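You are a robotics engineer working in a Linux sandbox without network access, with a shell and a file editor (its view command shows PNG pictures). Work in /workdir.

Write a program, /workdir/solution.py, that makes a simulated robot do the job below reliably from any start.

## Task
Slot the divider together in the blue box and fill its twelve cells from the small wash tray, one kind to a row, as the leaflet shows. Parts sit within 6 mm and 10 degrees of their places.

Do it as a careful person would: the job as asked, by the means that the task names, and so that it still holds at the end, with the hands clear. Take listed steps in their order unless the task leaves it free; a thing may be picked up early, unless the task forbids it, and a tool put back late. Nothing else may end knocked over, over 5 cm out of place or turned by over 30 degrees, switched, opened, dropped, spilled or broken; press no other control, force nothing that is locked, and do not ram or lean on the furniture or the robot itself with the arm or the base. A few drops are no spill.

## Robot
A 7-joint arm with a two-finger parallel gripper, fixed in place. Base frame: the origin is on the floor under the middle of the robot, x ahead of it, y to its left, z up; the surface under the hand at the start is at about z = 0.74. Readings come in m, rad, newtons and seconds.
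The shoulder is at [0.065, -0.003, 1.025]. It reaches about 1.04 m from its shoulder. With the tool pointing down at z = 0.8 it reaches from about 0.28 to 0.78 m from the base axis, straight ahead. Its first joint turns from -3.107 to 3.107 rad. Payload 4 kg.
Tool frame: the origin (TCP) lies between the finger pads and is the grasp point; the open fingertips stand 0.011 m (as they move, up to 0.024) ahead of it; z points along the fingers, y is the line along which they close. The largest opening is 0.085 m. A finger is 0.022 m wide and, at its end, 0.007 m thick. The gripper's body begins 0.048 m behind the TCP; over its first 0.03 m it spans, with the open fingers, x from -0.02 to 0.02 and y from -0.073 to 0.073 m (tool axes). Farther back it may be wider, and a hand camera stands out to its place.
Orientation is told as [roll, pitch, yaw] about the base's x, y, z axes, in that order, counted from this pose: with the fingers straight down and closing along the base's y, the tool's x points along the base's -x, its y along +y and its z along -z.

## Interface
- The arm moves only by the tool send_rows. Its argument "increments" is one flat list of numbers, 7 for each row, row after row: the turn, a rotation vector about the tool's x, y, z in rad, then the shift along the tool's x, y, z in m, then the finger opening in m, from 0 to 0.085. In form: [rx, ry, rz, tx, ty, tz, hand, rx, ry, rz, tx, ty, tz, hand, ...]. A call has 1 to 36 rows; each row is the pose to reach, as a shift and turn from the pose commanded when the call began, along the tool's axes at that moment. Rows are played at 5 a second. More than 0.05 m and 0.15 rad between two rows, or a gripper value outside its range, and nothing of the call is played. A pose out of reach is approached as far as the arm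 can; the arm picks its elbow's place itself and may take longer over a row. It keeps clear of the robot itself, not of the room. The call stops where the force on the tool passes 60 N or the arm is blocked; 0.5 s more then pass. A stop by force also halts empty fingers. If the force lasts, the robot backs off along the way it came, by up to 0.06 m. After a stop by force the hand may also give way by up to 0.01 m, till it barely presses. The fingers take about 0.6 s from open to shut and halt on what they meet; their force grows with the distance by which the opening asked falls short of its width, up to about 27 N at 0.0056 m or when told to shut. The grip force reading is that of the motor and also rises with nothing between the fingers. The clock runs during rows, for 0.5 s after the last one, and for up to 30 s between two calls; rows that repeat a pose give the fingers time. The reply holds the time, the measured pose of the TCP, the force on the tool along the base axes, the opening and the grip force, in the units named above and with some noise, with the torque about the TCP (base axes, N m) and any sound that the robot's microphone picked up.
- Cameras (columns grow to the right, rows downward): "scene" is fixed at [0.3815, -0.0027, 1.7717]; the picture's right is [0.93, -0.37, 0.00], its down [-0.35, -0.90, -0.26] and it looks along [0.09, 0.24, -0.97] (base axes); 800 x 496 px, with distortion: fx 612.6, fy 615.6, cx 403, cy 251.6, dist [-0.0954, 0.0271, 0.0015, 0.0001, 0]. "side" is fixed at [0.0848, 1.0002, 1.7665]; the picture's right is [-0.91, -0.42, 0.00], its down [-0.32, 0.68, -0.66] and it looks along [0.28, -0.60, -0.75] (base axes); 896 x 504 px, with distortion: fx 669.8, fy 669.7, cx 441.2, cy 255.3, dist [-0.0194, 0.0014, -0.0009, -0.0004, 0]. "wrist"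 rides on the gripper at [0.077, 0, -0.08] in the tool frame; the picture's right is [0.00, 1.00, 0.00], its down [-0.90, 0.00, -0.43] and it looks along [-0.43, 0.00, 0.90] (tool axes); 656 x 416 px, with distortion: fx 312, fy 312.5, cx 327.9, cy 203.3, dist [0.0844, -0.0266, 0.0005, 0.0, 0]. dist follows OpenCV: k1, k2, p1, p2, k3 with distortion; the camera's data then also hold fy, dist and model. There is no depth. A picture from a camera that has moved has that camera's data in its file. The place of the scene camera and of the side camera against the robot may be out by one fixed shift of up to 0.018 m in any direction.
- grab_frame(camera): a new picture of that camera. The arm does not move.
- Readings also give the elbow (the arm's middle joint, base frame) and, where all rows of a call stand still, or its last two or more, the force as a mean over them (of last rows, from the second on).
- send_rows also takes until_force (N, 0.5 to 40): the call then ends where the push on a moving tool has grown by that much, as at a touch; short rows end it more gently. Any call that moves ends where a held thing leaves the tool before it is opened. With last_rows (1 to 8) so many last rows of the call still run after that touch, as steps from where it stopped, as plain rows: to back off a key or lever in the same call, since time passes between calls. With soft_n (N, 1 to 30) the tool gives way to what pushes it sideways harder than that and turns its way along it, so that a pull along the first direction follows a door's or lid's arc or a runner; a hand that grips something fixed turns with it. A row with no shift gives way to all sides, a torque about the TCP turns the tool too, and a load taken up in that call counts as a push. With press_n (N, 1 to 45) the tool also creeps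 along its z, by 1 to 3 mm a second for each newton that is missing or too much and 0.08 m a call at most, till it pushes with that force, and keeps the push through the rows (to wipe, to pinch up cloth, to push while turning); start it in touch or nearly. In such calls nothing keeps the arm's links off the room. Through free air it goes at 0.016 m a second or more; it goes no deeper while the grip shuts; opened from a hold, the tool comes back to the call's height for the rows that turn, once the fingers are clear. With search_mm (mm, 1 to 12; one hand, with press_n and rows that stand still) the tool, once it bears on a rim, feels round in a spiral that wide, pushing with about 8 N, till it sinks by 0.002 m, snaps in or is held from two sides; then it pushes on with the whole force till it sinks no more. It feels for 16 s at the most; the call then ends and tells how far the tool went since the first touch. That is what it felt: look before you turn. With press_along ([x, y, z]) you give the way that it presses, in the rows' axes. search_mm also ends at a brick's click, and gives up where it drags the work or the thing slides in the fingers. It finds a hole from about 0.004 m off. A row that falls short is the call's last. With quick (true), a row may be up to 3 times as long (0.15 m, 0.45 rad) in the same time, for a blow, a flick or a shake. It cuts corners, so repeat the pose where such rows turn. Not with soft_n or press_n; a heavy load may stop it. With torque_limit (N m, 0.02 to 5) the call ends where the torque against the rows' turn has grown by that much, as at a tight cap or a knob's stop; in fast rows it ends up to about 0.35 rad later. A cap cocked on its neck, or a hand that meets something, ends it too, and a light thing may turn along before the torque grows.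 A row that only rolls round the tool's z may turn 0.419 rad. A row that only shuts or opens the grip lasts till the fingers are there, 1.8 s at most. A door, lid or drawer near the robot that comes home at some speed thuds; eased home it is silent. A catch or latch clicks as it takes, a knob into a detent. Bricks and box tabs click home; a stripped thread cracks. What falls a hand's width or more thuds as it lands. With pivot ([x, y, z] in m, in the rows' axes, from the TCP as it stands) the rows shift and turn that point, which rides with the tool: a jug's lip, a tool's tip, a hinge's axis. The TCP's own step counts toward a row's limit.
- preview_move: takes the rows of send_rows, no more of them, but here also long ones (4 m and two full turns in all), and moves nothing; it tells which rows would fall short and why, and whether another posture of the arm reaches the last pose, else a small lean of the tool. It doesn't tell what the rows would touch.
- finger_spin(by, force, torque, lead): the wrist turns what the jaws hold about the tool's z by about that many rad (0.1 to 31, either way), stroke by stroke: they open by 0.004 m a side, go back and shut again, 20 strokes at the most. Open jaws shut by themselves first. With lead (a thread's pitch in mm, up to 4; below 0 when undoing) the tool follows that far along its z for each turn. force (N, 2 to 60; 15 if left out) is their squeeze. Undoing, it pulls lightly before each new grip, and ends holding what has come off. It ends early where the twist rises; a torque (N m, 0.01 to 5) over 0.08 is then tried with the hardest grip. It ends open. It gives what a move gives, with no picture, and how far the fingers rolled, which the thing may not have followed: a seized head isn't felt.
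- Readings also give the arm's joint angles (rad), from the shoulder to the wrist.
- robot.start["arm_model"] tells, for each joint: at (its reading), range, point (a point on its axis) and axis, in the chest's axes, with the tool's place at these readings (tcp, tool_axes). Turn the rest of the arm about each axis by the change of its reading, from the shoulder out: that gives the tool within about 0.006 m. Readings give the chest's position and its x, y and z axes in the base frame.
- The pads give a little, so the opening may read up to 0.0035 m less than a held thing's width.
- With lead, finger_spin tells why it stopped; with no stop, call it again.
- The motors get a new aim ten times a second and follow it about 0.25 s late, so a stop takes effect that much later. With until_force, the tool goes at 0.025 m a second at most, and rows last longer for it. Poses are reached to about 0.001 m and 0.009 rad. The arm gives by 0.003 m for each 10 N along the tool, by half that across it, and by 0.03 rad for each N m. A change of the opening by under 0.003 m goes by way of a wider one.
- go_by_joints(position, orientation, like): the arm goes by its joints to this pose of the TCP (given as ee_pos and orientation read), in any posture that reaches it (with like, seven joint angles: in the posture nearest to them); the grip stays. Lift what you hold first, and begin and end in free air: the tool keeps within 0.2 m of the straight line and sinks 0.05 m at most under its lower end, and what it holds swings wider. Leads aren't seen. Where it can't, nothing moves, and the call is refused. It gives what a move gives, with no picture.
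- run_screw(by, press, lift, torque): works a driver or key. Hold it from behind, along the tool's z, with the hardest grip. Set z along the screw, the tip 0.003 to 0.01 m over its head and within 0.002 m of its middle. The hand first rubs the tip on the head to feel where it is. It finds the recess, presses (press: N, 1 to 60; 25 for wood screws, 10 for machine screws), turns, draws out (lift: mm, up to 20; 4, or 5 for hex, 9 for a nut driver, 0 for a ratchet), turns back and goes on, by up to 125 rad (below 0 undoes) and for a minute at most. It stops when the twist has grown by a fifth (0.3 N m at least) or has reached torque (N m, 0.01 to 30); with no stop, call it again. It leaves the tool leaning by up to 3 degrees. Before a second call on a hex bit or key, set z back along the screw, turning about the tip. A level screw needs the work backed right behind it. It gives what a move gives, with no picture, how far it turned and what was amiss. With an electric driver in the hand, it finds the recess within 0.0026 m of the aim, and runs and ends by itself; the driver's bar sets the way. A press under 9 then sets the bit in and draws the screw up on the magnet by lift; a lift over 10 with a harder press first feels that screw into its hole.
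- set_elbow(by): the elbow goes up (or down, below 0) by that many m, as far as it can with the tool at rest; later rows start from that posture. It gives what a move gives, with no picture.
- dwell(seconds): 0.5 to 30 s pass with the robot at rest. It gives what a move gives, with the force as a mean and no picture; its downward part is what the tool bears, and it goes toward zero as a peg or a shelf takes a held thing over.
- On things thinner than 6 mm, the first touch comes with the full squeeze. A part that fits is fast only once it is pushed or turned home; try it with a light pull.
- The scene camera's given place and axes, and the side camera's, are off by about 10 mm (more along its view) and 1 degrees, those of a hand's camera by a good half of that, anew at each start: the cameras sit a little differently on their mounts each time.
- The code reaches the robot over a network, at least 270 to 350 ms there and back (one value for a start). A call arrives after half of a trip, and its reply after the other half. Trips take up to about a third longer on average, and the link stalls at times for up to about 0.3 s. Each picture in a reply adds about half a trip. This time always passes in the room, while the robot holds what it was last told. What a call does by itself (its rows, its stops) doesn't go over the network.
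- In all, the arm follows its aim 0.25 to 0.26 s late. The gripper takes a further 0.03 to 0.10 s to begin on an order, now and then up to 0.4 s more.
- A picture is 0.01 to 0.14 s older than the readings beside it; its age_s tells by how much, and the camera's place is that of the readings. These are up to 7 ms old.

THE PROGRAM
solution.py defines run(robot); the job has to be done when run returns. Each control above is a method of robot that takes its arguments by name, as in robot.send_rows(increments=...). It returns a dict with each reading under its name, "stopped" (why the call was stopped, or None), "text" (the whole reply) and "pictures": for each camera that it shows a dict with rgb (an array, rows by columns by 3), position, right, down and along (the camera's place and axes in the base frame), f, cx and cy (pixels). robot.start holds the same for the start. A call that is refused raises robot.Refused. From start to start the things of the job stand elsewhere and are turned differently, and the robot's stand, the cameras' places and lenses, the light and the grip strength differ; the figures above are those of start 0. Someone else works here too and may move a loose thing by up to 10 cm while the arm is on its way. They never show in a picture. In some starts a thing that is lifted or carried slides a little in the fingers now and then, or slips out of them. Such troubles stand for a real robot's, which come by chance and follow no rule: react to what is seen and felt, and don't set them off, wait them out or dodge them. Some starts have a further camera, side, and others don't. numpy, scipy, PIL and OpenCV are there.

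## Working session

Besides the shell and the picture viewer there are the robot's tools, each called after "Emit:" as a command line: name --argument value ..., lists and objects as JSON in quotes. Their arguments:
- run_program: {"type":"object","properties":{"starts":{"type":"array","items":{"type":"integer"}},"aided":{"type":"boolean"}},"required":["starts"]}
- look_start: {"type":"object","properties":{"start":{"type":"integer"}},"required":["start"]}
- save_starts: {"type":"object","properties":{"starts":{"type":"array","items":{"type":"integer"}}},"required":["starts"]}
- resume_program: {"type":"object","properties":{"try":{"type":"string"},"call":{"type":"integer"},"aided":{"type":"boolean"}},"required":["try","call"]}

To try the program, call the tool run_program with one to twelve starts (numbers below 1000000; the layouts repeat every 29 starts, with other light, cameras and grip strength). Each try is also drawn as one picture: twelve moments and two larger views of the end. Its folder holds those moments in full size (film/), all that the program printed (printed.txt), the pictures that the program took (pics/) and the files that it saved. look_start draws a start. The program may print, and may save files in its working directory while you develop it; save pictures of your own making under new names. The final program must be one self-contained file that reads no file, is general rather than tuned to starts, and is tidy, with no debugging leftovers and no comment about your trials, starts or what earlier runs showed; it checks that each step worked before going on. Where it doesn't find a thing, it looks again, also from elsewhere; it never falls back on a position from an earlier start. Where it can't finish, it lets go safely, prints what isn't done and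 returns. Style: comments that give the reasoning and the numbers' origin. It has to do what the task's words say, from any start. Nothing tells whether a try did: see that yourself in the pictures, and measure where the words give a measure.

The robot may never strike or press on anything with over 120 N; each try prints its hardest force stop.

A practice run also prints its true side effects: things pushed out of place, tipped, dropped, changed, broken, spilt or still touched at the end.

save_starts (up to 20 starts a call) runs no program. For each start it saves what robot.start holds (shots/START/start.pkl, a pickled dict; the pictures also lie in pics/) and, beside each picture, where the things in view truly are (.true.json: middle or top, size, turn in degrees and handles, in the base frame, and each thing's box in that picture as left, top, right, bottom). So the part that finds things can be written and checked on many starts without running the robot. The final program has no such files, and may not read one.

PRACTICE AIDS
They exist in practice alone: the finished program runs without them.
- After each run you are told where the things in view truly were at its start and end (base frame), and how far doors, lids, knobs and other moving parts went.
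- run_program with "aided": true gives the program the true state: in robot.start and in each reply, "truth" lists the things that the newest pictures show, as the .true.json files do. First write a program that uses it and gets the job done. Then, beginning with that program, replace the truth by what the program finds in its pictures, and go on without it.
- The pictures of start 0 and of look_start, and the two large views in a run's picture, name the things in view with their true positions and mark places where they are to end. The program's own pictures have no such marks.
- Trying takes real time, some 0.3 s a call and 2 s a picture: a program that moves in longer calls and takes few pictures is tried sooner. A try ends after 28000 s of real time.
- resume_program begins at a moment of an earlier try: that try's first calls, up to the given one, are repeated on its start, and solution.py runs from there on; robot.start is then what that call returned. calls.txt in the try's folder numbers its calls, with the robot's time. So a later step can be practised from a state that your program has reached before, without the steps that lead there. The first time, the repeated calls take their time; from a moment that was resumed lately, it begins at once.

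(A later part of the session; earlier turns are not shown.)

Emit:
run_program --starts '[5800,5802,5803,5805,5806,5807,5808,5810,5811]'

```text
start 5800: the program ran to its end; ended at 803 s after 413 calls; force stops 0; side effects: none; picture: runs/040_start5800/film.png
truly, at the start (base frame, m): blue divider box middle [0.471, 0.244, 0.763], turned -40.0 degrees; long divider strip middle [0.379, 0.502, 0.771], turned -63.0 degrees; long divider strip middle [0.346, 0.484, 0.771], turned -63.0 degrees; short divider strip middle [0.312, 0.467, 0.771], turned -63.0 degrees; short divider strip middle [0.278, 0.45, 0.771], turned -63.0 degrees; short divider strip middle [0.244, 0.432, 0.771], turned -63.0 degrees; brass hose tail middle [0.609, 0.318, 0.77], turned 135.0 degrees; brass hose tail middle [0.465, 0.061, 0.77], turned -98.0 degrees; brass hose tail middle [0.866, 0.233, 0.77], turned 135.0 degrees; brass hose tail middle [0.512, 0.021, 0.77], turned 107.0 degrees; red capped nipple middle [0.583, -0.057, 0.769], turned 97.0 degrees; red capped nipple middle [0.426, 0.126, 0.769], turned -97.0 degrees; red capped nipple middle [0.299, 0.254, 0.769], turned 78.0 degrees; red capped nipple middle [0.736, 0.137, 0.775], turned 146.0 degrees; green collared coupling middle [0.771, 0.005, 0.768], turned -80.0 degrees; green collared coupling middle [0.547, 0.332, 0.768], turned 98.0 degrees
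truly, at the end (base frame, m): blue divider box middle [0.472, 0.243, 0.763], turned -41.0 degrees; long divider strip middle [0.485, 0.259, 0.765], turned 139.0 degrees; long divider strip middle [0.458, 0.227, 0.765], turned 139.0 degrees; short divider strip middle [0.503, 0.216, 0.765], turned -131.0 degrees; short divider strip middle [0.472, 0.243, 0.765], turned -131.0 degrees; short divider strip middle [0.44, 0.27, 0.765], turned -130.0 degrees; brass hose tail middle [0.548, 0.234, 0.776], turned 139.0 degrees; brass hose tail middle [0.483, 0.287, 0.776], turned -41.0 degrees; brass hose tail middle [0.451, 0.316, 0.776], turned 79.0 degrees; brass hose tail middle [0.516, 0.26, 0.776], turned 139.0 degrees; red capped nipple middle [0.422, 0.283, 0.775], turned 78.0 degrees; red capped nipple middle [0.488, 0.23, 0.775], turned -102.0 degrees; red capped nipple middle [0.454, 0.256, 0.775], turned 80.0 degrees; red capped nipple middle [0.519, 0.202, 0.775], turned 142.0 degrees; green collared coupling middle [0.491, 0.172, 0.774], turned 140.0 degrees; green collared coupling middle [0.46, 0.197, 0.774], turned 139.0 degrees
The divider and all twelve fittings were seen in their places.

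start 5802: the program ran to its end; ended at 841 s after 431 calls; force stops 0; side effects: none; picture: runs/040_start5802/film.png
truly, at the start (base frame, m): blue divider box middle [0.47, 0.443, 0.763], turned -43.0 degrees; long divider strip middle [0.293, 0.636, 0.771], turned -55.0 degrees; long divider strip middle [0.261, 0.615, 0.771], turned -55.0 degrees; short divider strip middle [0.23, 0.593, 0.771], turned -55.0 degrees; short divider strip middle [0.199, 0.571, 0.771], turned -55.0 degrees; short divider strip middle [0.168, 0.549, 0.771], turned -55.0 degrees; brass hose tail middle [0.418, 0.343, 0.77], turned 160.0 degrees; brass hose tail middle [0.52, 0.088, 0.77], turned -82.0 degrees; brass hose tail middle [0.776, 0.278, 0.77], turned -96.0 degrees; brass hose tail middle [0.477, 0.228, 0.776], turned 164.0 degrees; red capped nipple middle [0.362, 0.265, 0.769], turned -20.0 degrees; red capped nipple middle [0.629, 0.304, 0.775], turned 150.0 degrees; red capped nipple middle [0.563, 0.05, 0.769], turned -127.0 degrees; red capped nipple middle [0.634, 0.098, 0.769], turned 113.0 degrees; green collared coupling middle [0.752, 0.412, 0.768], turned -47.0 degrees; green collared coupling middle [0.591, 0.342, 0.774], turned 160.0 degrees
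truly, at the end (base frame, m): blue divider box middle [0.468, 0.441, 0.763], turned -43.0 degrees; long divider strip middle [0.453, 0.425, 0.765], turned -42.0 degrees; long divider strip middle [0.481, 0.456, 0.765], turned -42.0 degrees; short divider strip middle [0.436, 0.469, 0.765], turned -133.0 degrees; short divider strip middle [0.498, 0.412, 0.765], turned -133.0 degrees; short divider strip middle [0.467, 0.44, 0.765], turned -133.0 degrees; brass hose tail middle [0.542, 0.429, 0.776], turned 137.0 degrees; brass hose tail middle [0.48, 0.485, 0.776], turned -43.0 degrees; brass hose tail middle [0.45, 0.515, 0.776], turned -104.0 degrees; brass hose tail middle [0.51, 0.457, 0.776], turned -163.0 degrees; red capped nipple middle [0.483, 0.425, 0.775], turned -42.0 degrees; red capped nipple middle [0.514, 0.397, 0.775], turned 137.0 degrees; red capped nipple middle [0.424, 0.482, 0.775], turned -104.0 degrees; red capped nipple middle [0.45, 0.457, 0.775], turned -42.0 degrees; green collared coupling middle [0.484, 0.368, 0.774], turned 18.0 degrees; green collared coupling middle [0.393, 0.451, 0.774], turned -163.0 degrees
The divider and all twelve fittings were seen in their places.

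start 5803: the program ran to its end; ended at 978 s after 484 calls; force stops 0; side effects: none; picture: runs/040_start5803/film.png
truly, at the start (base frame, m): blue divider box middle [0.539, 0.433, 0.763], turned -44.0 degrees; long divider strip middle [0.347, 0.631, 0.771], turned -12.0 degrees; long divider strip middle [0.339, 0.594, 0.771], turned -12.0 degrees; short divider strip middle [0.331, 0.557, 0.771], turned -12.0 degrees; short divider strip middle [0.323, 0.52, 0.771], turned -12.0 degrees; short divider strip middle [0.315, 0.483, 0.771], turned -12.0 degrees; brass hose tail middle [0.735, 0.267, 0.776], turned 32.0 degrees; brass hose tail middle [0.484, 0.24, 0.77], turned 106.0 degrees; brass hose tail middle [0.735, 0.192, 0.776], turned 141.0 degrees; brass hose tail middle [0.663, 0.019, 0.77], turned -130.0 degrees; red capped nipple middle [0.844, 0.329, 0.754], turned -52.0 degrees; red capped nipple middle [0.88, 0.306, 0.769], turned 39.0 degrees; red capped nipple middle [0.846, 0.157, 0.769], turned 165.0 degrees; red capped nipple middle [0.52, 0.3, 0.769], turned -139.0 degrees; green collared coupling middle [0.398, 0.382, 0.768], turned -147.0 degrees; green collared coupling middle [0.702, 0.066, 0.768], turned -132.0 degrees
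truly, at the end (base frame, m): blue divider box middle [0.537, 0.432, 0.763], turned -44.0 degrees; long divider strip middle [0.552, 0.447, 0.765], turned -44.0 degrees; long divider strip middle [0.523, 0.417, 0.765], turned -44.0 degrees; short divider strip middle [0.568, 0.402, 0.765], turned 46.0 degrees; short divider strip middle [0.538, 0.432, 0.765], turned 46.0 degrees; short divider strip middle [0.507, 0.461, 0.765], turned 46.0 degrees; brass hose tail middle [0.613, 0.418, 0.776], turned 16.0 degrees; brass hose tail middle [0.551, 0.477, 0.776], turned 136.0 degrees; brass hose tail middle [0.583, 0.447, 0.776], turned -164.0 degrees; brass hose tail middle [0.52, 0.507, 0.776], turned 75.0 degrees; red capped nipple middle [0.521, 0.446, 0.775], turned -103.0 degrees; red capped nipple middle [0.491, 0.475, 0.775], turned -44.0 degrees; red capped nipple middle [0.583, 0.388, 0.775], turned -44.0 degrees; red capped nipple middle [0.551, 0.418, 0.775], turned -164.0 degrees; green collared coupling middle [0.525, 0.387, 0.774], turned -164.0 degrees; green collared coupling middle [0.553, 0.358, 0.774], turned -163.0 degrees
The divider and all twelve fittings were seen in their places.

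start 5805: the program ran to its end; ended at 1003 s after 529 calls; force stops 0; side effects: none; picture: runs/040_start5805/film.png
truly, at the start (base frame, m): blue divider box middle [0.507, 0.144, 0.763], turned -114.0 degrees; long divider strip middle [0.679, 0.382, 0.771], turned -75.0 degrees; long divider strip middle [0.643, 0.372, 0.771], turned -75.0 degrees; short divider strip middle [0.606, 0.362, 0.771], turned -75.0 degrees; short divider strip middle [0.569, 0.353, 0.771], turned -75.0 degrees; short divider strip middle [0.532, 0.343, 0.771], turned -75.0 degrees; brass hose tail middle [0.433, -0.094, 0.77], turned -67.0 degrees; brass hose tail middle [0.643, 0.033, 0.77], turned 45.0 degrees; brass hose tail middle [0.792, -0.223, 0.77], turned -178.0 degrees; brass hose tail middle [0.398, -0.167, 0.77], turned 132.0 degrees; red capped nipple middle [0.492, -0.285, 0.769], turned -30.0 degrees; red capped nipple middle [0.66, -0.13, 0.775], turned 105.0 degrees; red capped nipple middle [0.688, -0.242, 0.769], turned -36.0 degrees; red capped nipple middle [0.473, -0.004, 0.769], turned 37.0 degrees; green collared coupling middle [0.582, -0.29, 0.768], turned -50.0 degrees; green collared coupling middle [0.648, 0.167, 0.768], turned -86.0 degrees
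truly, at the end (base frame, m): blue divider box middle [0.503, 0.141, 0.763], turned -114.0 degrees; long divider strip middle [0.523, 0.132, 0.765], turned 66.0 degrees; long divider strip middle [0.484, 0.149, 0.765], turned -114.0 degrees; short divider strip middle [0.521, 0.18, 0.765], turned 156.0 degrees; short divider strip middle [0.503, 0.141, 0.765], turned 156.0 degrees; short divider strip middle [0.486, 0.103, 0.765], turned 156.0 degrees; brass hose tail middle [0.549, 0.143, 0.776], turned -55.0 degrees; brass hose tail middle [0.568, 0.179, 0.776], turned 66.0 degrees; brass hose tail middle [0.516, 0.067, 0.776], turned 126.0 degrees; brass hose tail middle [0.532, 0.105, 0.776], turned 126.0 degrees; red capped nipple middle [0.529, 0.196, 0.775], turned -54.0 degrees; red capped nipple middle [0.493, 0.122, 0.775], turned 125.0 degrees; red capped nipple middle [0.476, 0.082, 0.775], turned -58.0 degrees; red capped nipple middle [0.512, 0.16, 0.775], turned 65.0 degrees; green collared coupling middle [0.49, 0.215, 0.774], turned -174.0 degrees; green collared coupling middle [0.438, 0.101, 0.774], turned -114.0 degrees
a green coupling slipped from the fingers; looking again
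The divider and all twelve fittings were seen in their places.

start 5806: the program ran to its end; ended at 814 s after 416 calls; force stops 0; side effects: none; picture: runs/040_start5806/film.png
truly, at the start (base frame, m): blue divider box middle [0.516, 0.413, 0.763], turned -53.0 degrees; long divider strip middle [0.351, 0.602, 0.771], turned -71.0 degrees; long divider strip middle [0.315, 0.589, 0.771], turned -71.0 degrees; short divider strip middle [0.279, 0.577, 0.771], turned -71.0 degrees; short divider strip middle [0.244, 0.564, 0.771], turned -71.0 degrees; short divider strip middle [0.208, 0.552, 0.771], turned -71.0 degrees; brass hose tail middle [0.669, 0.075, 0.77], turned -123.0 degrees; brass hose tail middle [0.43, 0.311, 0.77], turned -1.0 degrees; brass hose tail middle [0.449, 0.169, 0.77], turned 46.0 degrees; brass hose tail middle [0.34, 0.305, 0.77], turned 53.0 degrees; red capped nipple middle [0.795, 0.33, 0.769], turned -67.0 degrees; red capped nipple middle [0.572, 0.035, 0.769], turned 0.0 degrees; red capped nipple middle [0.588, 0.194, 0.775], turned -51.0 degrees; red capped nipple middle [0.737, 0.16, 0.769], turned 138.0 degrees; green collared coupling middle [0.496, 0.092, 0.768], turned -175.0 degrees; green collared coupling middle [0.484, 0.279, 0.768], turned -9.0 degrees
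truly, at the end (base frame, m): blue divider box middle [0.515, 0.412, 0.763], turned -53.0 degrees; long divider strip middle [0.532, 0.424, 0.765], turned -54.0 degrees; long divider strip middle [0.498, 0.399, 0.765], turned -54.0 degrees; short divider strip middle [0.49, 0.446, 0.765], turned -143.0 degrees; short divider strip middle [0.514, 0.412, 0.765], turned -143.0 degrees; short divider strip middle [0.54, 0.378, 0.765], turned -143.0 degrees; brass hose tail middle [0.585, 0.387, 0.776], turned 67.0 degrees; brass hose tail middle [0.535, 0.454, 0.776], turned 7.0 degrees; brass hose tail middle [0.511, 0.487, 0.776], turned 127.0 degrees; brass hose tail middle [0.562, 0.421, 0.776], turned 7.0 degrees; red capped nipple middle [0.552, 0.362, 0.775], turned 8.0 degrees; red capped nipple middle [0.502, 0.429, 0.775], turned 6.0 degrees; red capped nipple middle [0.527, 0.394, 0.775], turned -55.0 degrees; red capped nipple middle [0.478, 0.46, 0.775], turned 127.0 degrees; green collared coupling middle [0.469, 0.404, 0.774], turned -173.0 degrees; green collared coupling middle [0.518, 0.336, 0.774], turned 6.0 degrees
The divider and all twelve fittings were seen in their places.

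start 5807: the program ran to its end; ended at 840 s after 423 calls; force stops 0; side effects: none; picture: runs/040_start5807/film.png
truly, at the start (base frame, m): blue divider box middle [0.565, 0.384, 0.763], turned -50.0 degrees; long divider strip middle [0.424, 0.563, 0.771], turned -46.0 degrees; long divider strip middle [0.397, 0.536, 0.771], turned -46.0 degrees; short divider strip middle [0.37, 0.51, 0.771], turned -46.0 degrees; short divider strip middle [0.343, 0.483, 0.771], turned -46.0 degrees; short divider strip middle [0.315, 0.456, 0.771], turned -46.0 degrees; brass hose tail middle [0.597, 0.087, 0.77], turned -134.0 degrees; brass hose tail middle [0.621, 0.231, 0.776], turned 157.0 degrees; brass hose tail middle [0.735, 0.192, 0.776], turned 141.0 degrees; brass hose tail middle [0.498, 0.213, 0.77], turned -25.0 degrees; red capped nipple middle [0.9, 0.299, 0.769], turned 56.0 degrees; red capped nipple middle [0.873, 0.188, 0.769], turned 22.0 degrees; red capped nipple middle [0.393, 0.387, 0.769], turned 141.0 degrees; red capped nipple middle [0.802, 0.133, 0.769], turned -144.0 degrees; green collared coupling middle [0.711, 0.025, 0.768], turned 89.0 degrees; green collared coupling middle [0.755, 0.065, 0.768], turned -113.0 degrees
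truly, at the end (base frame, m): blue divider box middle [0.564, 0.384, 0.763], turned -50.0 degrees; long divider strip middle [0.58, 0.398, 0.765], turned 130.0 degrees; long divider strip middle [0.548, 0.371, 0.765], turned 130.0 degrees; short divider strip middle [0.59, 0.352, 0.765], turned -140.0 degrees; short divider strip middle [0.563, 0.384, 0.765], turned -140.0 degrees; short divider strip middle [0.536, 0.416, 0.765], turned -140.0 degrees; brass hose tail middle [0.609, 0.396, 0.776], turned -110.0 degrees; brass hose tail middle [0.637, 0.364, 0.776], turned 130.0 degrees; brass hose tail middle [0.555, 0.46, 0.776], turned -170.0 degrees; brass hose tail middle [0.582, 0.426, 0.776], turned 10.0 degrees; red capped nipple middle [0.604, 0.337, 0.775], turned 131.0 degrees; red capped nipple middle [0.523, 0.433, 0.775], turned 10.0 degrees; red capped nipple middle [0.549, 0.401, 0.775], turned 130.0 degrees; red capped nipple middle [0.579, 0.365, 0.775], turned -169.0 degrees; green collared coupling middle [0.492, 0.404, 0.774], turned 70.0 degrees; green collared coupling middle [0.572, 0.31, 0.774], turned 70.0 degrees
The divider and all twelve fittings were seen in their places.

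start 5808: the program ran to its end; ended at 1165 s after 570 calls; force stops 0; side effects: none; picture: runs/040_start5808/film.png
truly, at the start (base frame, m): blue divider box middle [0.556, 0.373, 0.763], turned -44.0 degrees; long divider strip middle [0.342, 0.559, 0.771], turned -38.0 degrees; long divider strip middle [0.319, 0.529, 0.771], turned -38.0 degrees; short divider strip middle [0.295, 0.499, 0.771], turned -38.0 degrees; short divider strip middle [0.272, 0.469, 0.771], turned -38.0 degrees; short divider strip middle [0.248, 0.439, 0.771], turned -38.0 degrees; brass hose tail middle [0.718, 0.092, 0.77], turned -162.0 degrees; brass hose tail middle [0.375, 0.26, 0.77], turned -179.0 degrees; brass hose tail middle [0.554, 0.061, 0.77], turned -7.0 degrees; brass hose tail middle [0.837, 0.217, 0.77], turned 96.0 degrees; red capped nipple middle [0.446, 0.164, 0.769], turned -137.0 degrees; red capped nipple middle [0.79, 0.104, 0.769], turned -142.0 degrees; red capped nipple middle [0.473, 0.463, 0.769], turned 140.0 degrees; red capped nipple middle [0.796, 0.273, 0.769], turned -113.0 degrees; green collared coupling middle [0.464, 0.243, 0.754], turned 54.0 degrees; green collared coupling middle [0.647, 0.014, 0.768], turned -18.0 degrees
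truly, at the end (base frame, m): blue divider box middle [0.551, 0.376, 0.763], turned -44.0 degrees; long divider strip middle [0.566, 0.391, 0.765], turned 136.0 degrees; long divider strip middle [0.537, 0.361, 0.765], turned 136.0 degrees; short divider strip middle [0.521, 0.404, 0.765], turned -134.0 degrees; short divider strip middle [0.581, 0.347, 0.765], turned -134.0 degrees; short divider strip middle [0.551, 0.376, 0.765], turned -134.0 degrees; brass hose tail middle [0.625, 0.362, 0.776], turned -164.0 degrees; brass hose tail middle [0.595, 0.392, 0.776], turned 136.0 degrees; brass hose tail middle [0.565, 0.421, 0.776], turned 16.0 degrees; brass hose tail middle [0.534, 0.451, 0.776], turned 136.0 degrees; red capped nipple middle [0.536, 0.391, 0.775], turned -104.0 degrees; red capped nipple middle [0.596, 0.332, 0.775], turned -158.0 degrees; red capped nipple middle [0.566, 0.36, 0.775], turned 76.0 degrees; red capped nipple middle [0.505, 0.42, 0.775], turned -44.0 degrees; green collared coupling middle [0.567, 0.302, 0.774], turned 136.0 degrees; green collared coupling middle [0.475, 0.389, 0.774], turned -104.0 degrees
a red nipple slipped from the fingers; looking again
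a red nipple slipped from the fingers; looking again
a green coupling slipped from the fingers; looking again
The divider and all twelve fittings were seen in their places.

start 5810: the program ran to its end; ended at 833 s after 416 calls; force stops 0; side effects: none; picture: runs/040_start5810/film.png
truly, at the start (base frame, m): blue divider box middle [0.512, 0.429, 0.763], turned -45.0 degrees; long divider strip middle [0.401, 0.579, 0.771], turned -67.0 degrees; long divider strip middle [0.366, 0.565, 0.771], turned -67.0 degrees; short divider strip middle [0.331, 0.55, 0.771], turned -67.0 degrees; short divider strip middle [0.296, 0.535, 0.771], turned -67.0 degrees; short divider strip middle [0.26, 0.521, 0.771], turned -67.0 degrees; brass hose tail middle [0.697, 0.231, 0.776], turned 161.0 degrees; brass hose tail middle [0.884, 0.211, 0.77], turned 118.0 degrees; brass hose tail middle [0.404, 0.273, 0.77], turned 105.0 degrees; brass hose tail middle [0.758, 0.085, 0.77], turned -9.0 degrees; red capped nipple middle [0.809, 0.327, 0.769], turned -54.0 degrees; red capped nipple middle [0.898, 0.278, 0.769], turned -114.0 degrees; red capped nipple middle [0.455, 0.319, 0.769], turned 122.0 degrees; red capped nipple middle [0.774, 0.231, 0.775], turned 147.0 degrees; green collared coupling middle [0.593, 0.308, 0.768], turned 34.0 degrees; green collared coupling middle [0.593, 0.064, 0.768], turned -40.0 degrees
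truly, at the end (base frame, m): blue divider box middle [0.511, 0.43, 0.763], turned -45.0 degrees; long divider strip middle [0.526, 0.445, 0.765], turned 135.0 degrees; long divider strip middle [0.496, 0.415, 0.765], turned 135.0 degrees; short divider strip middle [0.54, 0.4, 0.765], turned -135.0 degrees; short divider strip middle [0.481, 0.46, 0.765], turned -135.0 degrees; short divider strip middle [0.51, 0.43, 0.765], turned -135.0 degrees; brass hose tail middle [0.556, 0.444, 0.776], turned -166.0 degrees; brass hose tail middle [0.585, 0.413, 0.776], turned -167.0 degrees; brass hose tail middle [0.526, 0.475, 0.776], turned 135.0 degrees; brass hose tail middle [0.496, 0.504, 0.776], turned 16.0 degrees; red capped nipple middle [0.527, 0.415, 0.775], turned 15.0 degrees; red capped nipple middle [0.468, 0.474, 0.775], turned -165.0 degrees; red capped nipple middle [0.495, 0.444, 0.775], turned 135.0 degrees; red capped nipple middle [0.554, 0.386, 0.775], turned 134.0 degrees; green collared coupling middle [0.525, 0.355, 0.774], turned 135.0 degrees; green collared coupling middle [0.498, 0.386, 0.774], turned 15.0 degrees
The divider and all twelve fittings were seen in their places.

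start 5811: the program ran to its end; ended at 12 s after 6 calls; force stops 0; side effects: none; picture: runs/040_start5811/film.png
truly, at the start (base frame, m): blue divider box middle [0.382, 0.438, 0.763], turned -43.0 degrees; long divider strip middle [0.177, 0.643, 0.771], turned -18.0 degrees; long divider strip middle [0.165, 0.607, 0.771], turned -18.0 degrees; short divider strip middle [0.153, 0.571, 0.771], turned -18.0 degrees; short divider strip middle [0.141, 0.535, 0.771], turned -18.0 degrees; short divider strip middle [0.129, 0.499, 0.771], turned -18.0 degrees; brass hose tail middle [0.185, 0.339, 0.77], turned 103.0 degrees; brass hose tail middle [0.331, 0.173, 0.77], turned 79.0 degrees; brass hose tail middle [0.369, 0.303, 0.77], turned -32.0 degrees; brass hose tail middle [0.258, 0.406, 0.77], turned -87.0 degrees; red capped nipple middle [0.297, 0.352, 0.769], turned 25.0 degrees; red capped nipple middle [0.552, 0.077, 0.769], turned -31.0 degrees; red capped nipple middle [0.667, 0.332, 0.769], turned 15.0 degrees; red capped nipple middle [0.579, 0.136, 0.769], turned -52.0 degrees; green collared coupling middle [0.679, 0.214, 0.768], turned -76.0 degrees; green collared coupling middle [0.318, 0.275, 0.768], turned 60.0 degrees
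truly, at the end (base frame, m): blue divider box middle [0.382, 0.438, 0.763], turned -43.0 degrees; long divider strip middle [0.177, 0.643, 0.771], turned -18.0 degrees; long divider strip middle [0.165, 0.607, 0.771], turned -18.0 degrees; short divider strip middle [0.153, 0.571, 0.771], turned -18.0 degrees; short divider strip middle [0.141, 0.535, 0.771], turned -18.0 degrees; short divider strip middle [0.129, 0.499, 0.771], turned -18.0 degrees; brass hose tail middle [0.185, 0.339, 0.77], turned 103.0 degrees; brass hose tail middle [0.331, 0.173, 0.77], turned 79.0 degrees; brass hose tail middle [0.369, 0.303, 0.77], turned -32.0 degrees; brass hose tail middle [0.258, 0.406, 0.77], turned -87.0 degrees; red capped nipple middle [0.297, 0.352, 0.769], turned 25.0 degrees; red capped nipple middle [0.552, 0.077, 0.769], turned -31.0 degrees; red capped nipple middle [0.667, 0.332, 0.769], turned 15.0 degrees; red capped nipple middle [0.579, 0.136, 0.769], turned -52.0 degrees; green collared coupling middle [0.679, 0.214, 0.768], turned -76.0 degrees; green collared coupling middle [0.318, 0.275, 0.768], turned 60.0 degrees
Cannot go on: it found no way there; nothing moved
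Not in place: 2 x long strip, 3 x short strip, 4 x hose tail, 4 x red nipple, 4 x green coupling
```

```bash
cd /workdir && cat runs/040_start5811/calls.txt; grep -v "#DBG" src/c_move.py; grep -v "#DBG" src/b_arm.py | head -120
```

```text
1 0.2 s grab_frame
2 2.6 s send_rows
3 3.7 s send_rows
4 5.7 s send_rows
5 11.8 s send_rows


# ======================================================================================================================
# Moving the arm
# ======================================================================================================================

class Arm:
    """Moves the robot through poses in the base frame and keeps its newest readings.

    Rows count from the pose last commanded, so that pose is kept as `aim`, beside the measured one (p, R).
    """

    def __init__(self, robot):
        self.robot = robot
        self.note(robot.start)
        self.aim = (self.p, self.R)
        self.opening = float(np.clip(self.width, 0, 0.085))

    def note(self, reply):
        self.reply = reply
        self.p = np.array(reply["ee_pos"], float)
        self.R = Rotation.from_euler("xyz", reply["orientation"]).as_matrix() @ FINGERS_DOWN
        self.width = reply["gripper_width"]
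        self.joints = np.array(reply["joint angles"], float)

    def play(self, poses, opening=None, **options):
        """Send the poses as rows, 36 to a call. False if the arm was stopped or fell short."""
        openings = np.broadcast_to(self.opening if opening is None else opening, len(poses))
        self.opening = openings[-1]
        for first in range(0, len(poses), 36):
            chunk = poses[first:first + 36]
            p0, R0 = self.aim
            rows = [[*turn_vector(R0.T @ R), *((p - p0) @ R0), hand] for (p, R), hand in zip(chunk, openings[first:])]
            self.note(self.robot.send_rows(increments=np.ravel(rows).tolist(), **options))
            self.aim = chunk[-1]
            if self.reply["stopped"] or np.linalg.norm(self.p - self.aim[0]) > 0.008:
                self.aim = (self.p, self.R)
                return False
        return True

    def move(self, poses, opening=None):
        """Go through free air. The last pose is repeated, as the arm follows its aim 0.25 s late."""
        arrived = self.play(poses + poses[-1:], opening)
        if not self.reply["stopped"] and 0.004 < np.linalg.norm(self.p - poses[-1][0]) < 0.02:
            self.aim = (self.p, self.aim[1])  # the arm's small errors have added up: make them good
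            arrived = self.play(between(self.aim, poses[-1]))
        if not arrived:
            raise Trouble(self.reply["stopped"] or "the arm fell short of a pose")

    def way_up(self, height):
        return between(self.aim, raised(self.aim, height), 0.02)

    def rise(self, height):
        self.move(self.way_up(height))

    def creep(self, pose, force=4.0, step=0.005):
        """Go slowly and stop at a touch; 4 N is well above the sensor's noise. True if nothing was met."""
        return self.play(between(self.aim, pose, step), until_force=force)

    def settle(self, pose):
        """Creep to the pose, then make up for the millimetre or so by which the arm misses its aim."""
        if not self.creep(pose):
            return False
        for _ in range(2):
            if np.linalg.norm(self.p - pose[0]) > 0.0008:
                self.aim = (self.p, self.aim[1])
                self.creep(pose)
        return True

    def rest(self, opening=None, sink=0.0):
        """Stand still for four rows, which gives the fingers their 0.6 s. Returns the force and the moment."""
        self.play([raised(self.aim, -sink)] * 4, opening)
        return np.array(self.reply.get("mean force", self.reply["ft_force"])), np.array(self.reply["moment"])

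    def tidy_elbow(self):
        """The arm picks its elbow's place itself, while the plans count on an elbow that is up."""
        for _ in range(2):
            if np.linalg.norm(self.reply["elbow"] - elbow_place(self.p, self.R)) > 0.07:
                with contextlib.suppress(self.robot.Refused):
                    self.note(self.robot.set_elbow(by=0.15))

    def is_tangled(self):
        """Has the arm left the modelled postures, by a flipped wrist or an upper arm rolled past a quarter turn?"""
        return self.joints[5] < 0 or abs(self.joints[2]) > 1.6

    def by_joints(self, p, R):
        angles = Rotation.from_matrix(R @ FINGERS_DOWN).as_euler("xyz")
        self.note(self.robot.go_by_joints(position=p.tolist(), orientation=angles.tolist(),
                                          like=posture(p, R)[0].tolist()))
        self.aim = (p, R)


# ======================================================================================================================
# A model of the arm and the hand
# ======================================================================================================================

# Where the first two joint axes meet, and the lengths on to elbow, wrist and TCP, as in the robot's arm_model.
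SHOULDER = np.array([0.06, 0.0, 1.025])
UPPER_ARM, FOREARM, HAND_LENGTH = 0.4208, 0.3143, 0.3095
# The wrist camera's place and its right, down and along (columns) in the tool frame, from the robot's data.
CAMERA_AT = np.array([0.077, 0.0, -0.08])
CAMERA_AXES = np.array([[0.0, -0.9028, -0.4301], [1.0, 0.0, 0.0], [0.0, -0.4301, 0.9028]])
FINGER_HALF, FINGER_THICK = 0.011, 0.007  # a fingertip is 22 mm wide and 7 mm thick


def tool_axes(yaw, tilt=(0.0, 0.0, 0.0)):
    return about_z(yaw) @ turn(tilt) @ FINGERS_DOWN


def yaw_and_tilt(R):
    """The inverse of tool_axes."""
    axis = np.cross(-UP, R[:, 2])
    size = np.linalg.norm(axis)
    tilt = axis * np.arctan2(size, -R[2, 2]) / max(size, 1e-12)
    yaw = bearing((turn(-tilt) @ R @ FINGERS_DOWN)[:, 0])
    return yaw, about_z(-yaw) @ tilt


def posture(p, R):
    """The joint angles for a pose with the elbow up (third joint at 0), and the span from shoulder to wrist."""
    wrist = p - HAND_LENGTH * R[:, 2] - SHOULDER
    span = np.linalg.norm(wrist)
    d = np.clip(span, 0.12, UPPER_ARM + FOREARM - 1e-4)
    q1 = bearing(wrist)
    q4 = np.pi - np.arccos((UPPER_ARM**2 + FOREARM**2 - d * d) / (2 * UPPER_ARM * FOREARM))
    q2 = np.arccos(wrist[2] / span) - np.arccos((UPPER_ARM**2 + d * d - FOREARM**2) / (2 * UPPER_ARM * d))
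    c, s = np.cos(q2 + q4), np.sin(q2 + q4)
    hand = (about_z(q1) @ np.array([[c, 0, s], [0, 1, 0], [-s, 0, c]])).T @ R
    q5 = -bearing(hand[:, 2])
    q6 = np.arccos(np.clip(hand[2, 2], -1, 1))
    q7 = wrap(np.pi - np.arctan2(hand[2, 1], -hand[2, 0]))
    return np.array([q1, q2, 0.0, q4, q5, q6, q7]), span


def pose_of(q):
    """The inverse of posture."""
    upper, fore = (about_z(q[0]) @ turn([0, bend, 0]) for bend in (q[1], q[1] + q[3]))
    R = fore @ about_z(-q[4]) @ turn([0, q[5], 0]) @ about_z(np.pi - q[6])
    return SHOULDER + UPPER_ARM * upper[:, 2] + FOREARM * fore[:, 2] + HAND_LENGTH * R[:, 2], R


def elbow_place(p, R):
    q, _ = posture(p, R)
    return SHOULDER + UPPER_ARM * (np.sin(q[1]) * heading(q[0]) + np.cos(q[1]) * UP)


def reachable(p, R, slack=0.0):
    """Is the pose clear of a straight arm (span 0.735), a straight wrist and the ends of the joints' ranges?"""
    q, span = posture(p, R)
    return (span < 0.727 + 0.02 * slack and q[3] < 2.42 + 0.3 * slack and abs(q[4]) < 2.0 + slack
            and 0.3 - slack / 2 < q[5] < 1.9 + slack / 2 and abs(q[6]) < 2.4 + slack)


def within_reach(p, R):
    """At the very end of the reach, lean the tool outward by up to 3 degrees: that draws the wrist in."""
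    q, span = posture(p, R)
    lean = np.clip((span - 0.726) / HAND_LENGTH * 1.1, 0, 3 * DEG)
    return p, turn(lean * heading(q[0] - np.pi / 2)) @ R


def raised(pose, height):
    return within_reach(pose[0] + height * UP, pose[1])


def backed_off(pose, distance):
    """Go up as steeply as can be done in the plane of the pads, so that open fingers do not brush the part."""
    p, R = pose
    return within_reach(p + distance * unit(UP - R[2, 1] * R[:, 1]), R)


def eye_pose(target, distance, direction, yaw):
    """The pose in which the wrist camera looks at the target in this direction."""
    R = tool_axes(yaw)
    along = R @ CAMERA_AXES[:, 2]
    axis = np.cross(along, direction)
    size = np.linalg.norm(axis)
    R = turn(axis * np.arctan2(size, along @ direction) / max(size, 1e-9)) @ R
    return target - distance * direction - R @ CAMERA_AT, R


def between(start, end, step=0.04, swing=0.13):
    """Poses along a straight line, in steps under a row's limits of 0.05 m and 0.15 rad.

    The hand turns the way round that keeps the last joint in its range, which need not be the shorter way.
    """
    (p0, R0), (p1, R1) = start, end
    (yaw0, tilt0), (yaw1, tilt1) = yaw_and_tilt(R0), yaw_and_tilt(R1)
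    easy0, easy1 = (bearing(p - SHOULDER) - np.pi for p in (p0, p1))  # the yaws with the last joint at 0
    by = wrap(yaw1 - easy1) + easy1 - wrap(yaw0 - easy0) - easy0
    if abs(wrap(by)) < 0.05:
        by = wrap(by)
    n = int(max(np.linalg.norm(p1 - p0) / step, (abs(by) + np.linalg.norm(tilt1 - tilt0)) / swing)) + 1
    return [(p0 + (p1 - p0) * t, tool_axes(yaw0 + by * t, tilt0 + (tilt1 - tilt0) * t))
            for t in np.arange(1, n + 1) / n]


def swing_between(start, end):
    """Poses along an even change of all joints; each joint's lever to the TCP (m) sets the number of steps."""
    q0, q1 = posture(*start)[0], posture(*end)[0]
    n = int(abs(q1 - q0) @ [0.9, 0.9, 0, 0.6, 0.3, 0.3, 0.3] / 0.04) + 1
    return [pose_of(q) for q in np.linspace(q0, q1, n + 1)[1:-1]] + [end]


def tip_ahead(opening):
    """How far the tips stand ahead of the TCP: swinging on 57 mm links, 11 mm when open and 24 mm when shut."""
    return 0.024 - 0.94 * (0.057 - np.sqrt(0.057**2 - (opening / 2 - 0.005) ** 2))


@functools.lru_cache(None)
def finger_points(opening):
```

View /workdir/runs/040_start5811/film.png

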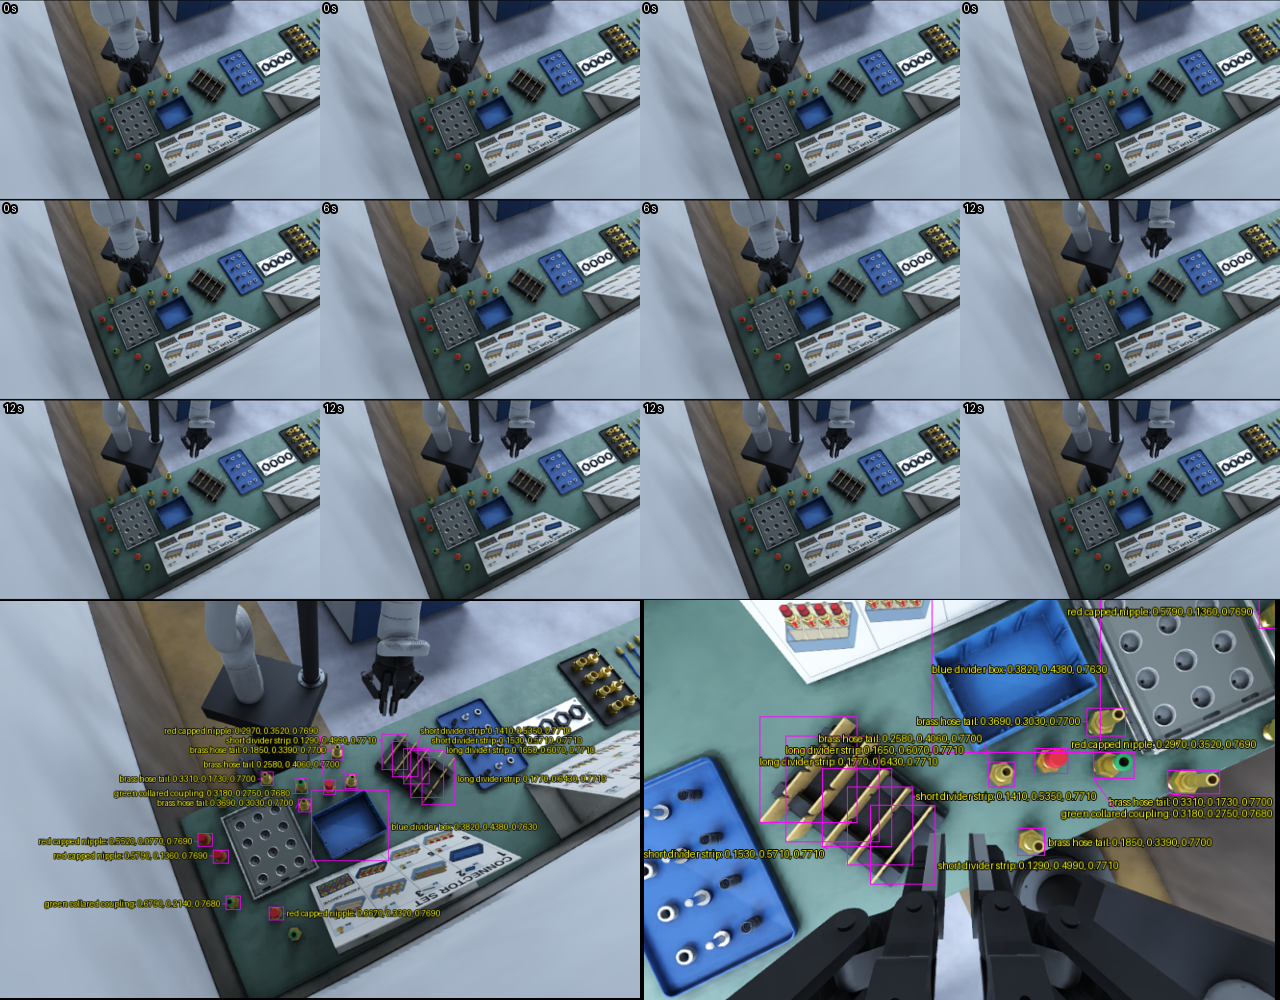

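```bash
cd /workdir && grep -n "by_joints\|reset_posture\|is_tangled\|tidy_elbow\|def begin\|def home" src/*.py && cat runs/040_start5811/printed.txt 2>/dev/null | head -30; ls runs | tail -12
```

```text
src/c_move.py:76:    def tidy_elbow(self):
src/c_move.py:83:    def is_tangled(self):
src/c_move.py:87:    def by_joints(self, p, R):
src/c_move.py:89:        self.note(self.robot.go_by_joints(position=p.tolist(), orientation=angles.tolist(),
src/h_job.py:68:        self.arm.tidy_elbow()
src/h_job.py:76:    def home(self):
src/h_job.py:80:    def reset_posture(self):
src/h_job.py:84:        self.arm.by_joints(*self.home())
src/h_job.py:122:    def begin(self):
src/h_job.py:128:                self.reset_posture()
src/h_job.py:540:        if self.arm.is_tangled():
src/h_job.py:541:            self.reset_posture()
src/h_job.py:552:                if not surveyed or self.arm.is_tangled():
src/x_collect.py:37:        if first: arm.by_joints(*pose); rep('joints'); first=False
src/x_fast.py:38:    arm.by_joints(*best(W(-.5,.15),.42,high,want_yaw=yaw-90*DEG)); pic('survey'); pic('scene','scene'); rel(0,'x')
src/x_fast.py:60:        if abs(arm.joints[2])>.5: arm.by_joints(*arm.aim); rep('joints')
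src/x_proto.py:43:    arm.by_joints(*best(W(-.5,.15),.42,high,want_yaw=yaw-90*DEG)); pic('survey')
src/x_proto.py:69:        if abs(arm.joints[2])>.5: arm.by_joints(*arm.aim); rep('joints')
Cannot go on: it found no way there; nothing moved
Not in place: 2 x long strip, 3 x short strip, 4 x hose tail, 4 x red nipple, 4 x green coupling
039_start4019
039_start4027
039_start4035
040_start5800
040_start5802
040_start5803
040_start5805
040_start5806
040_start5807
040_start5808
040_start5810
040_start5811
```

```bash
cd /workdir && cat src/c_move.py
```

```text
# ======================================================================================================================
# Moving the arm
# ======================================================================================================================

class Arm:
    """Moves the robot through poses in the base frame and keeps its newest readings.

    Rows count from the pose last commanded, so that pose is kept as `aim`, beside the measured one (p, R).
    """

    def __init__(self, robot):
        self.robot = robot
        self.note(robot.start)
        self.aim = (self.p, self.R)
        self.opening = float(np.clip(self.width, 0, 0.085))

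    def note(self, reply):
        self.reply = reply
        self.p = np.array(reply["ee_pos"], float)
        self.R = Rotation.from_euler("xyz", reply["orientation"]).as_matrix() @ FINGERS_DOWN
        self.width = reply["gripper_width"]
        self.joints = np.array(reply["joint angles"], float)

    def play(self, poses, opening=None, **options):
        """Send the poses as rows, 36 to a call. False if the arm was stopped or fell short."""
        openings = np.broadcast_to(self.opening if opening is None else opening, len(poses))
        self.opening = openings[-1]
        for first in range(0, len(poses), 36):
            chunk = poses[first:first + 36]
            p0, R0 = self.aim
            rows = [[*turn_vector(R0.T @ R), *((p - p0) @ R0), hand] for (p, R), hand in zip(chunk, openings[first:])]
            self.note(self.robot.send_rows(increments=np.ravel(rows).tolist(), **options))
            self.aim = chunk[-1]
            say('   play', len(chunk), options or '', 't', self.reply['time_s'], 'err', (self.p - self.aim[0]) * 1e3, turn_vector(self.R @ self.aim[1].T) * 1e3, 'z', self.p[2], 'F', np.array(self.reply['ft_force']), 'w', self.width, (self.reply['stopped'] or '')[:50])  #DBG
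            if self.reply["stopped"] or np.linalg.norm(self.p - self.aim[0]) > 0.008:
                self.aim = (self.p, self.R)
                return False
        return True

    def move(self, poses, opening=None):
        """Go through free air. The last pose is repeated, as the arm follows its aim 0.25 s late."""
        arrived = self.play(poses + poses[-1:], opening)
        if not self.reply["stopped"] and 0.004 < np.linalg.norm(self.p - poses[-1][0]) < 0.02:
            self.aim = (self.p, self.aim[1])  # the arm's small errors have added up: make them good
            arrived = self.play(between(self.aim, poses[-1]))
        if not arrived:
            raise Trouble(self.reply["stopped"] or "the arm fell short of a pose")

    def way_up(self, height):
        return between(self.aim, raised(self.aim, height), 0.02)

    def rise(self, height):
        self.move(self.way_up(height))

    def creep(self, pose, force=4.0, step=0.005):
        """Go slowly and stop at a touch; 4 N is well above the sensor's noise. True if nothing was met."""
        return self.play(between(self.aim, pose, step), until_force=force)

    def settle(self, pose):
        """Creep to the pose, then make up for the millimetre or so by which the arm misses its aim."""
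        if not self.creep(pose):
            return False
        for _ in range(2):
            if np.linalg.norm(self.p - pose[0]) > 0.0008:
                self.aim = (self.p, self.aim[1])
                self.creep(pose)
        return True

    def rest(self, opening=None, sink=0.0):
        """Stand still for four rows, which gives the fingers their 0.6 s. Returns the force and the moment."""
        self.play([raised(self.aim, -sink)] * 4, opening)
        return np.array(self.reply.get("mean force", self.reply["ft_force"])), np.array(self.reply["moment"])

    def tidy_elbow(self):
        """The arm picks its elbow's place itself, while the plans count on an elbow that is up."""
        for _ in range(2):
            if np.linalg.norm(self.reply["elbow"] - elbow_place(self.p, self.R)) > 0.07:
                with contextlib.suppress(self.robot.Refused):
                    self.note(self.robot.set_elbow(by=0.15))

    def is_tangled(self):
        """Has the arm left the modelled postures, by a flipped wrist or an upper arm rolled past a quarter turn?"""
        return self.joints[5] < 0 or abs(self.joints[2]) > 1.6

    def by_joints(self, p, R):
        angles = Rotation.from_matrix(R @ FINGERS_DOWN).as_euler("xyz")
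        self.note(self.robot.go_by_joints(position=p.tolist(), orientation=angles.tolist(),
                                          like=posture(p, R)[0].tolist()))
        self.aim = (p, R)
```

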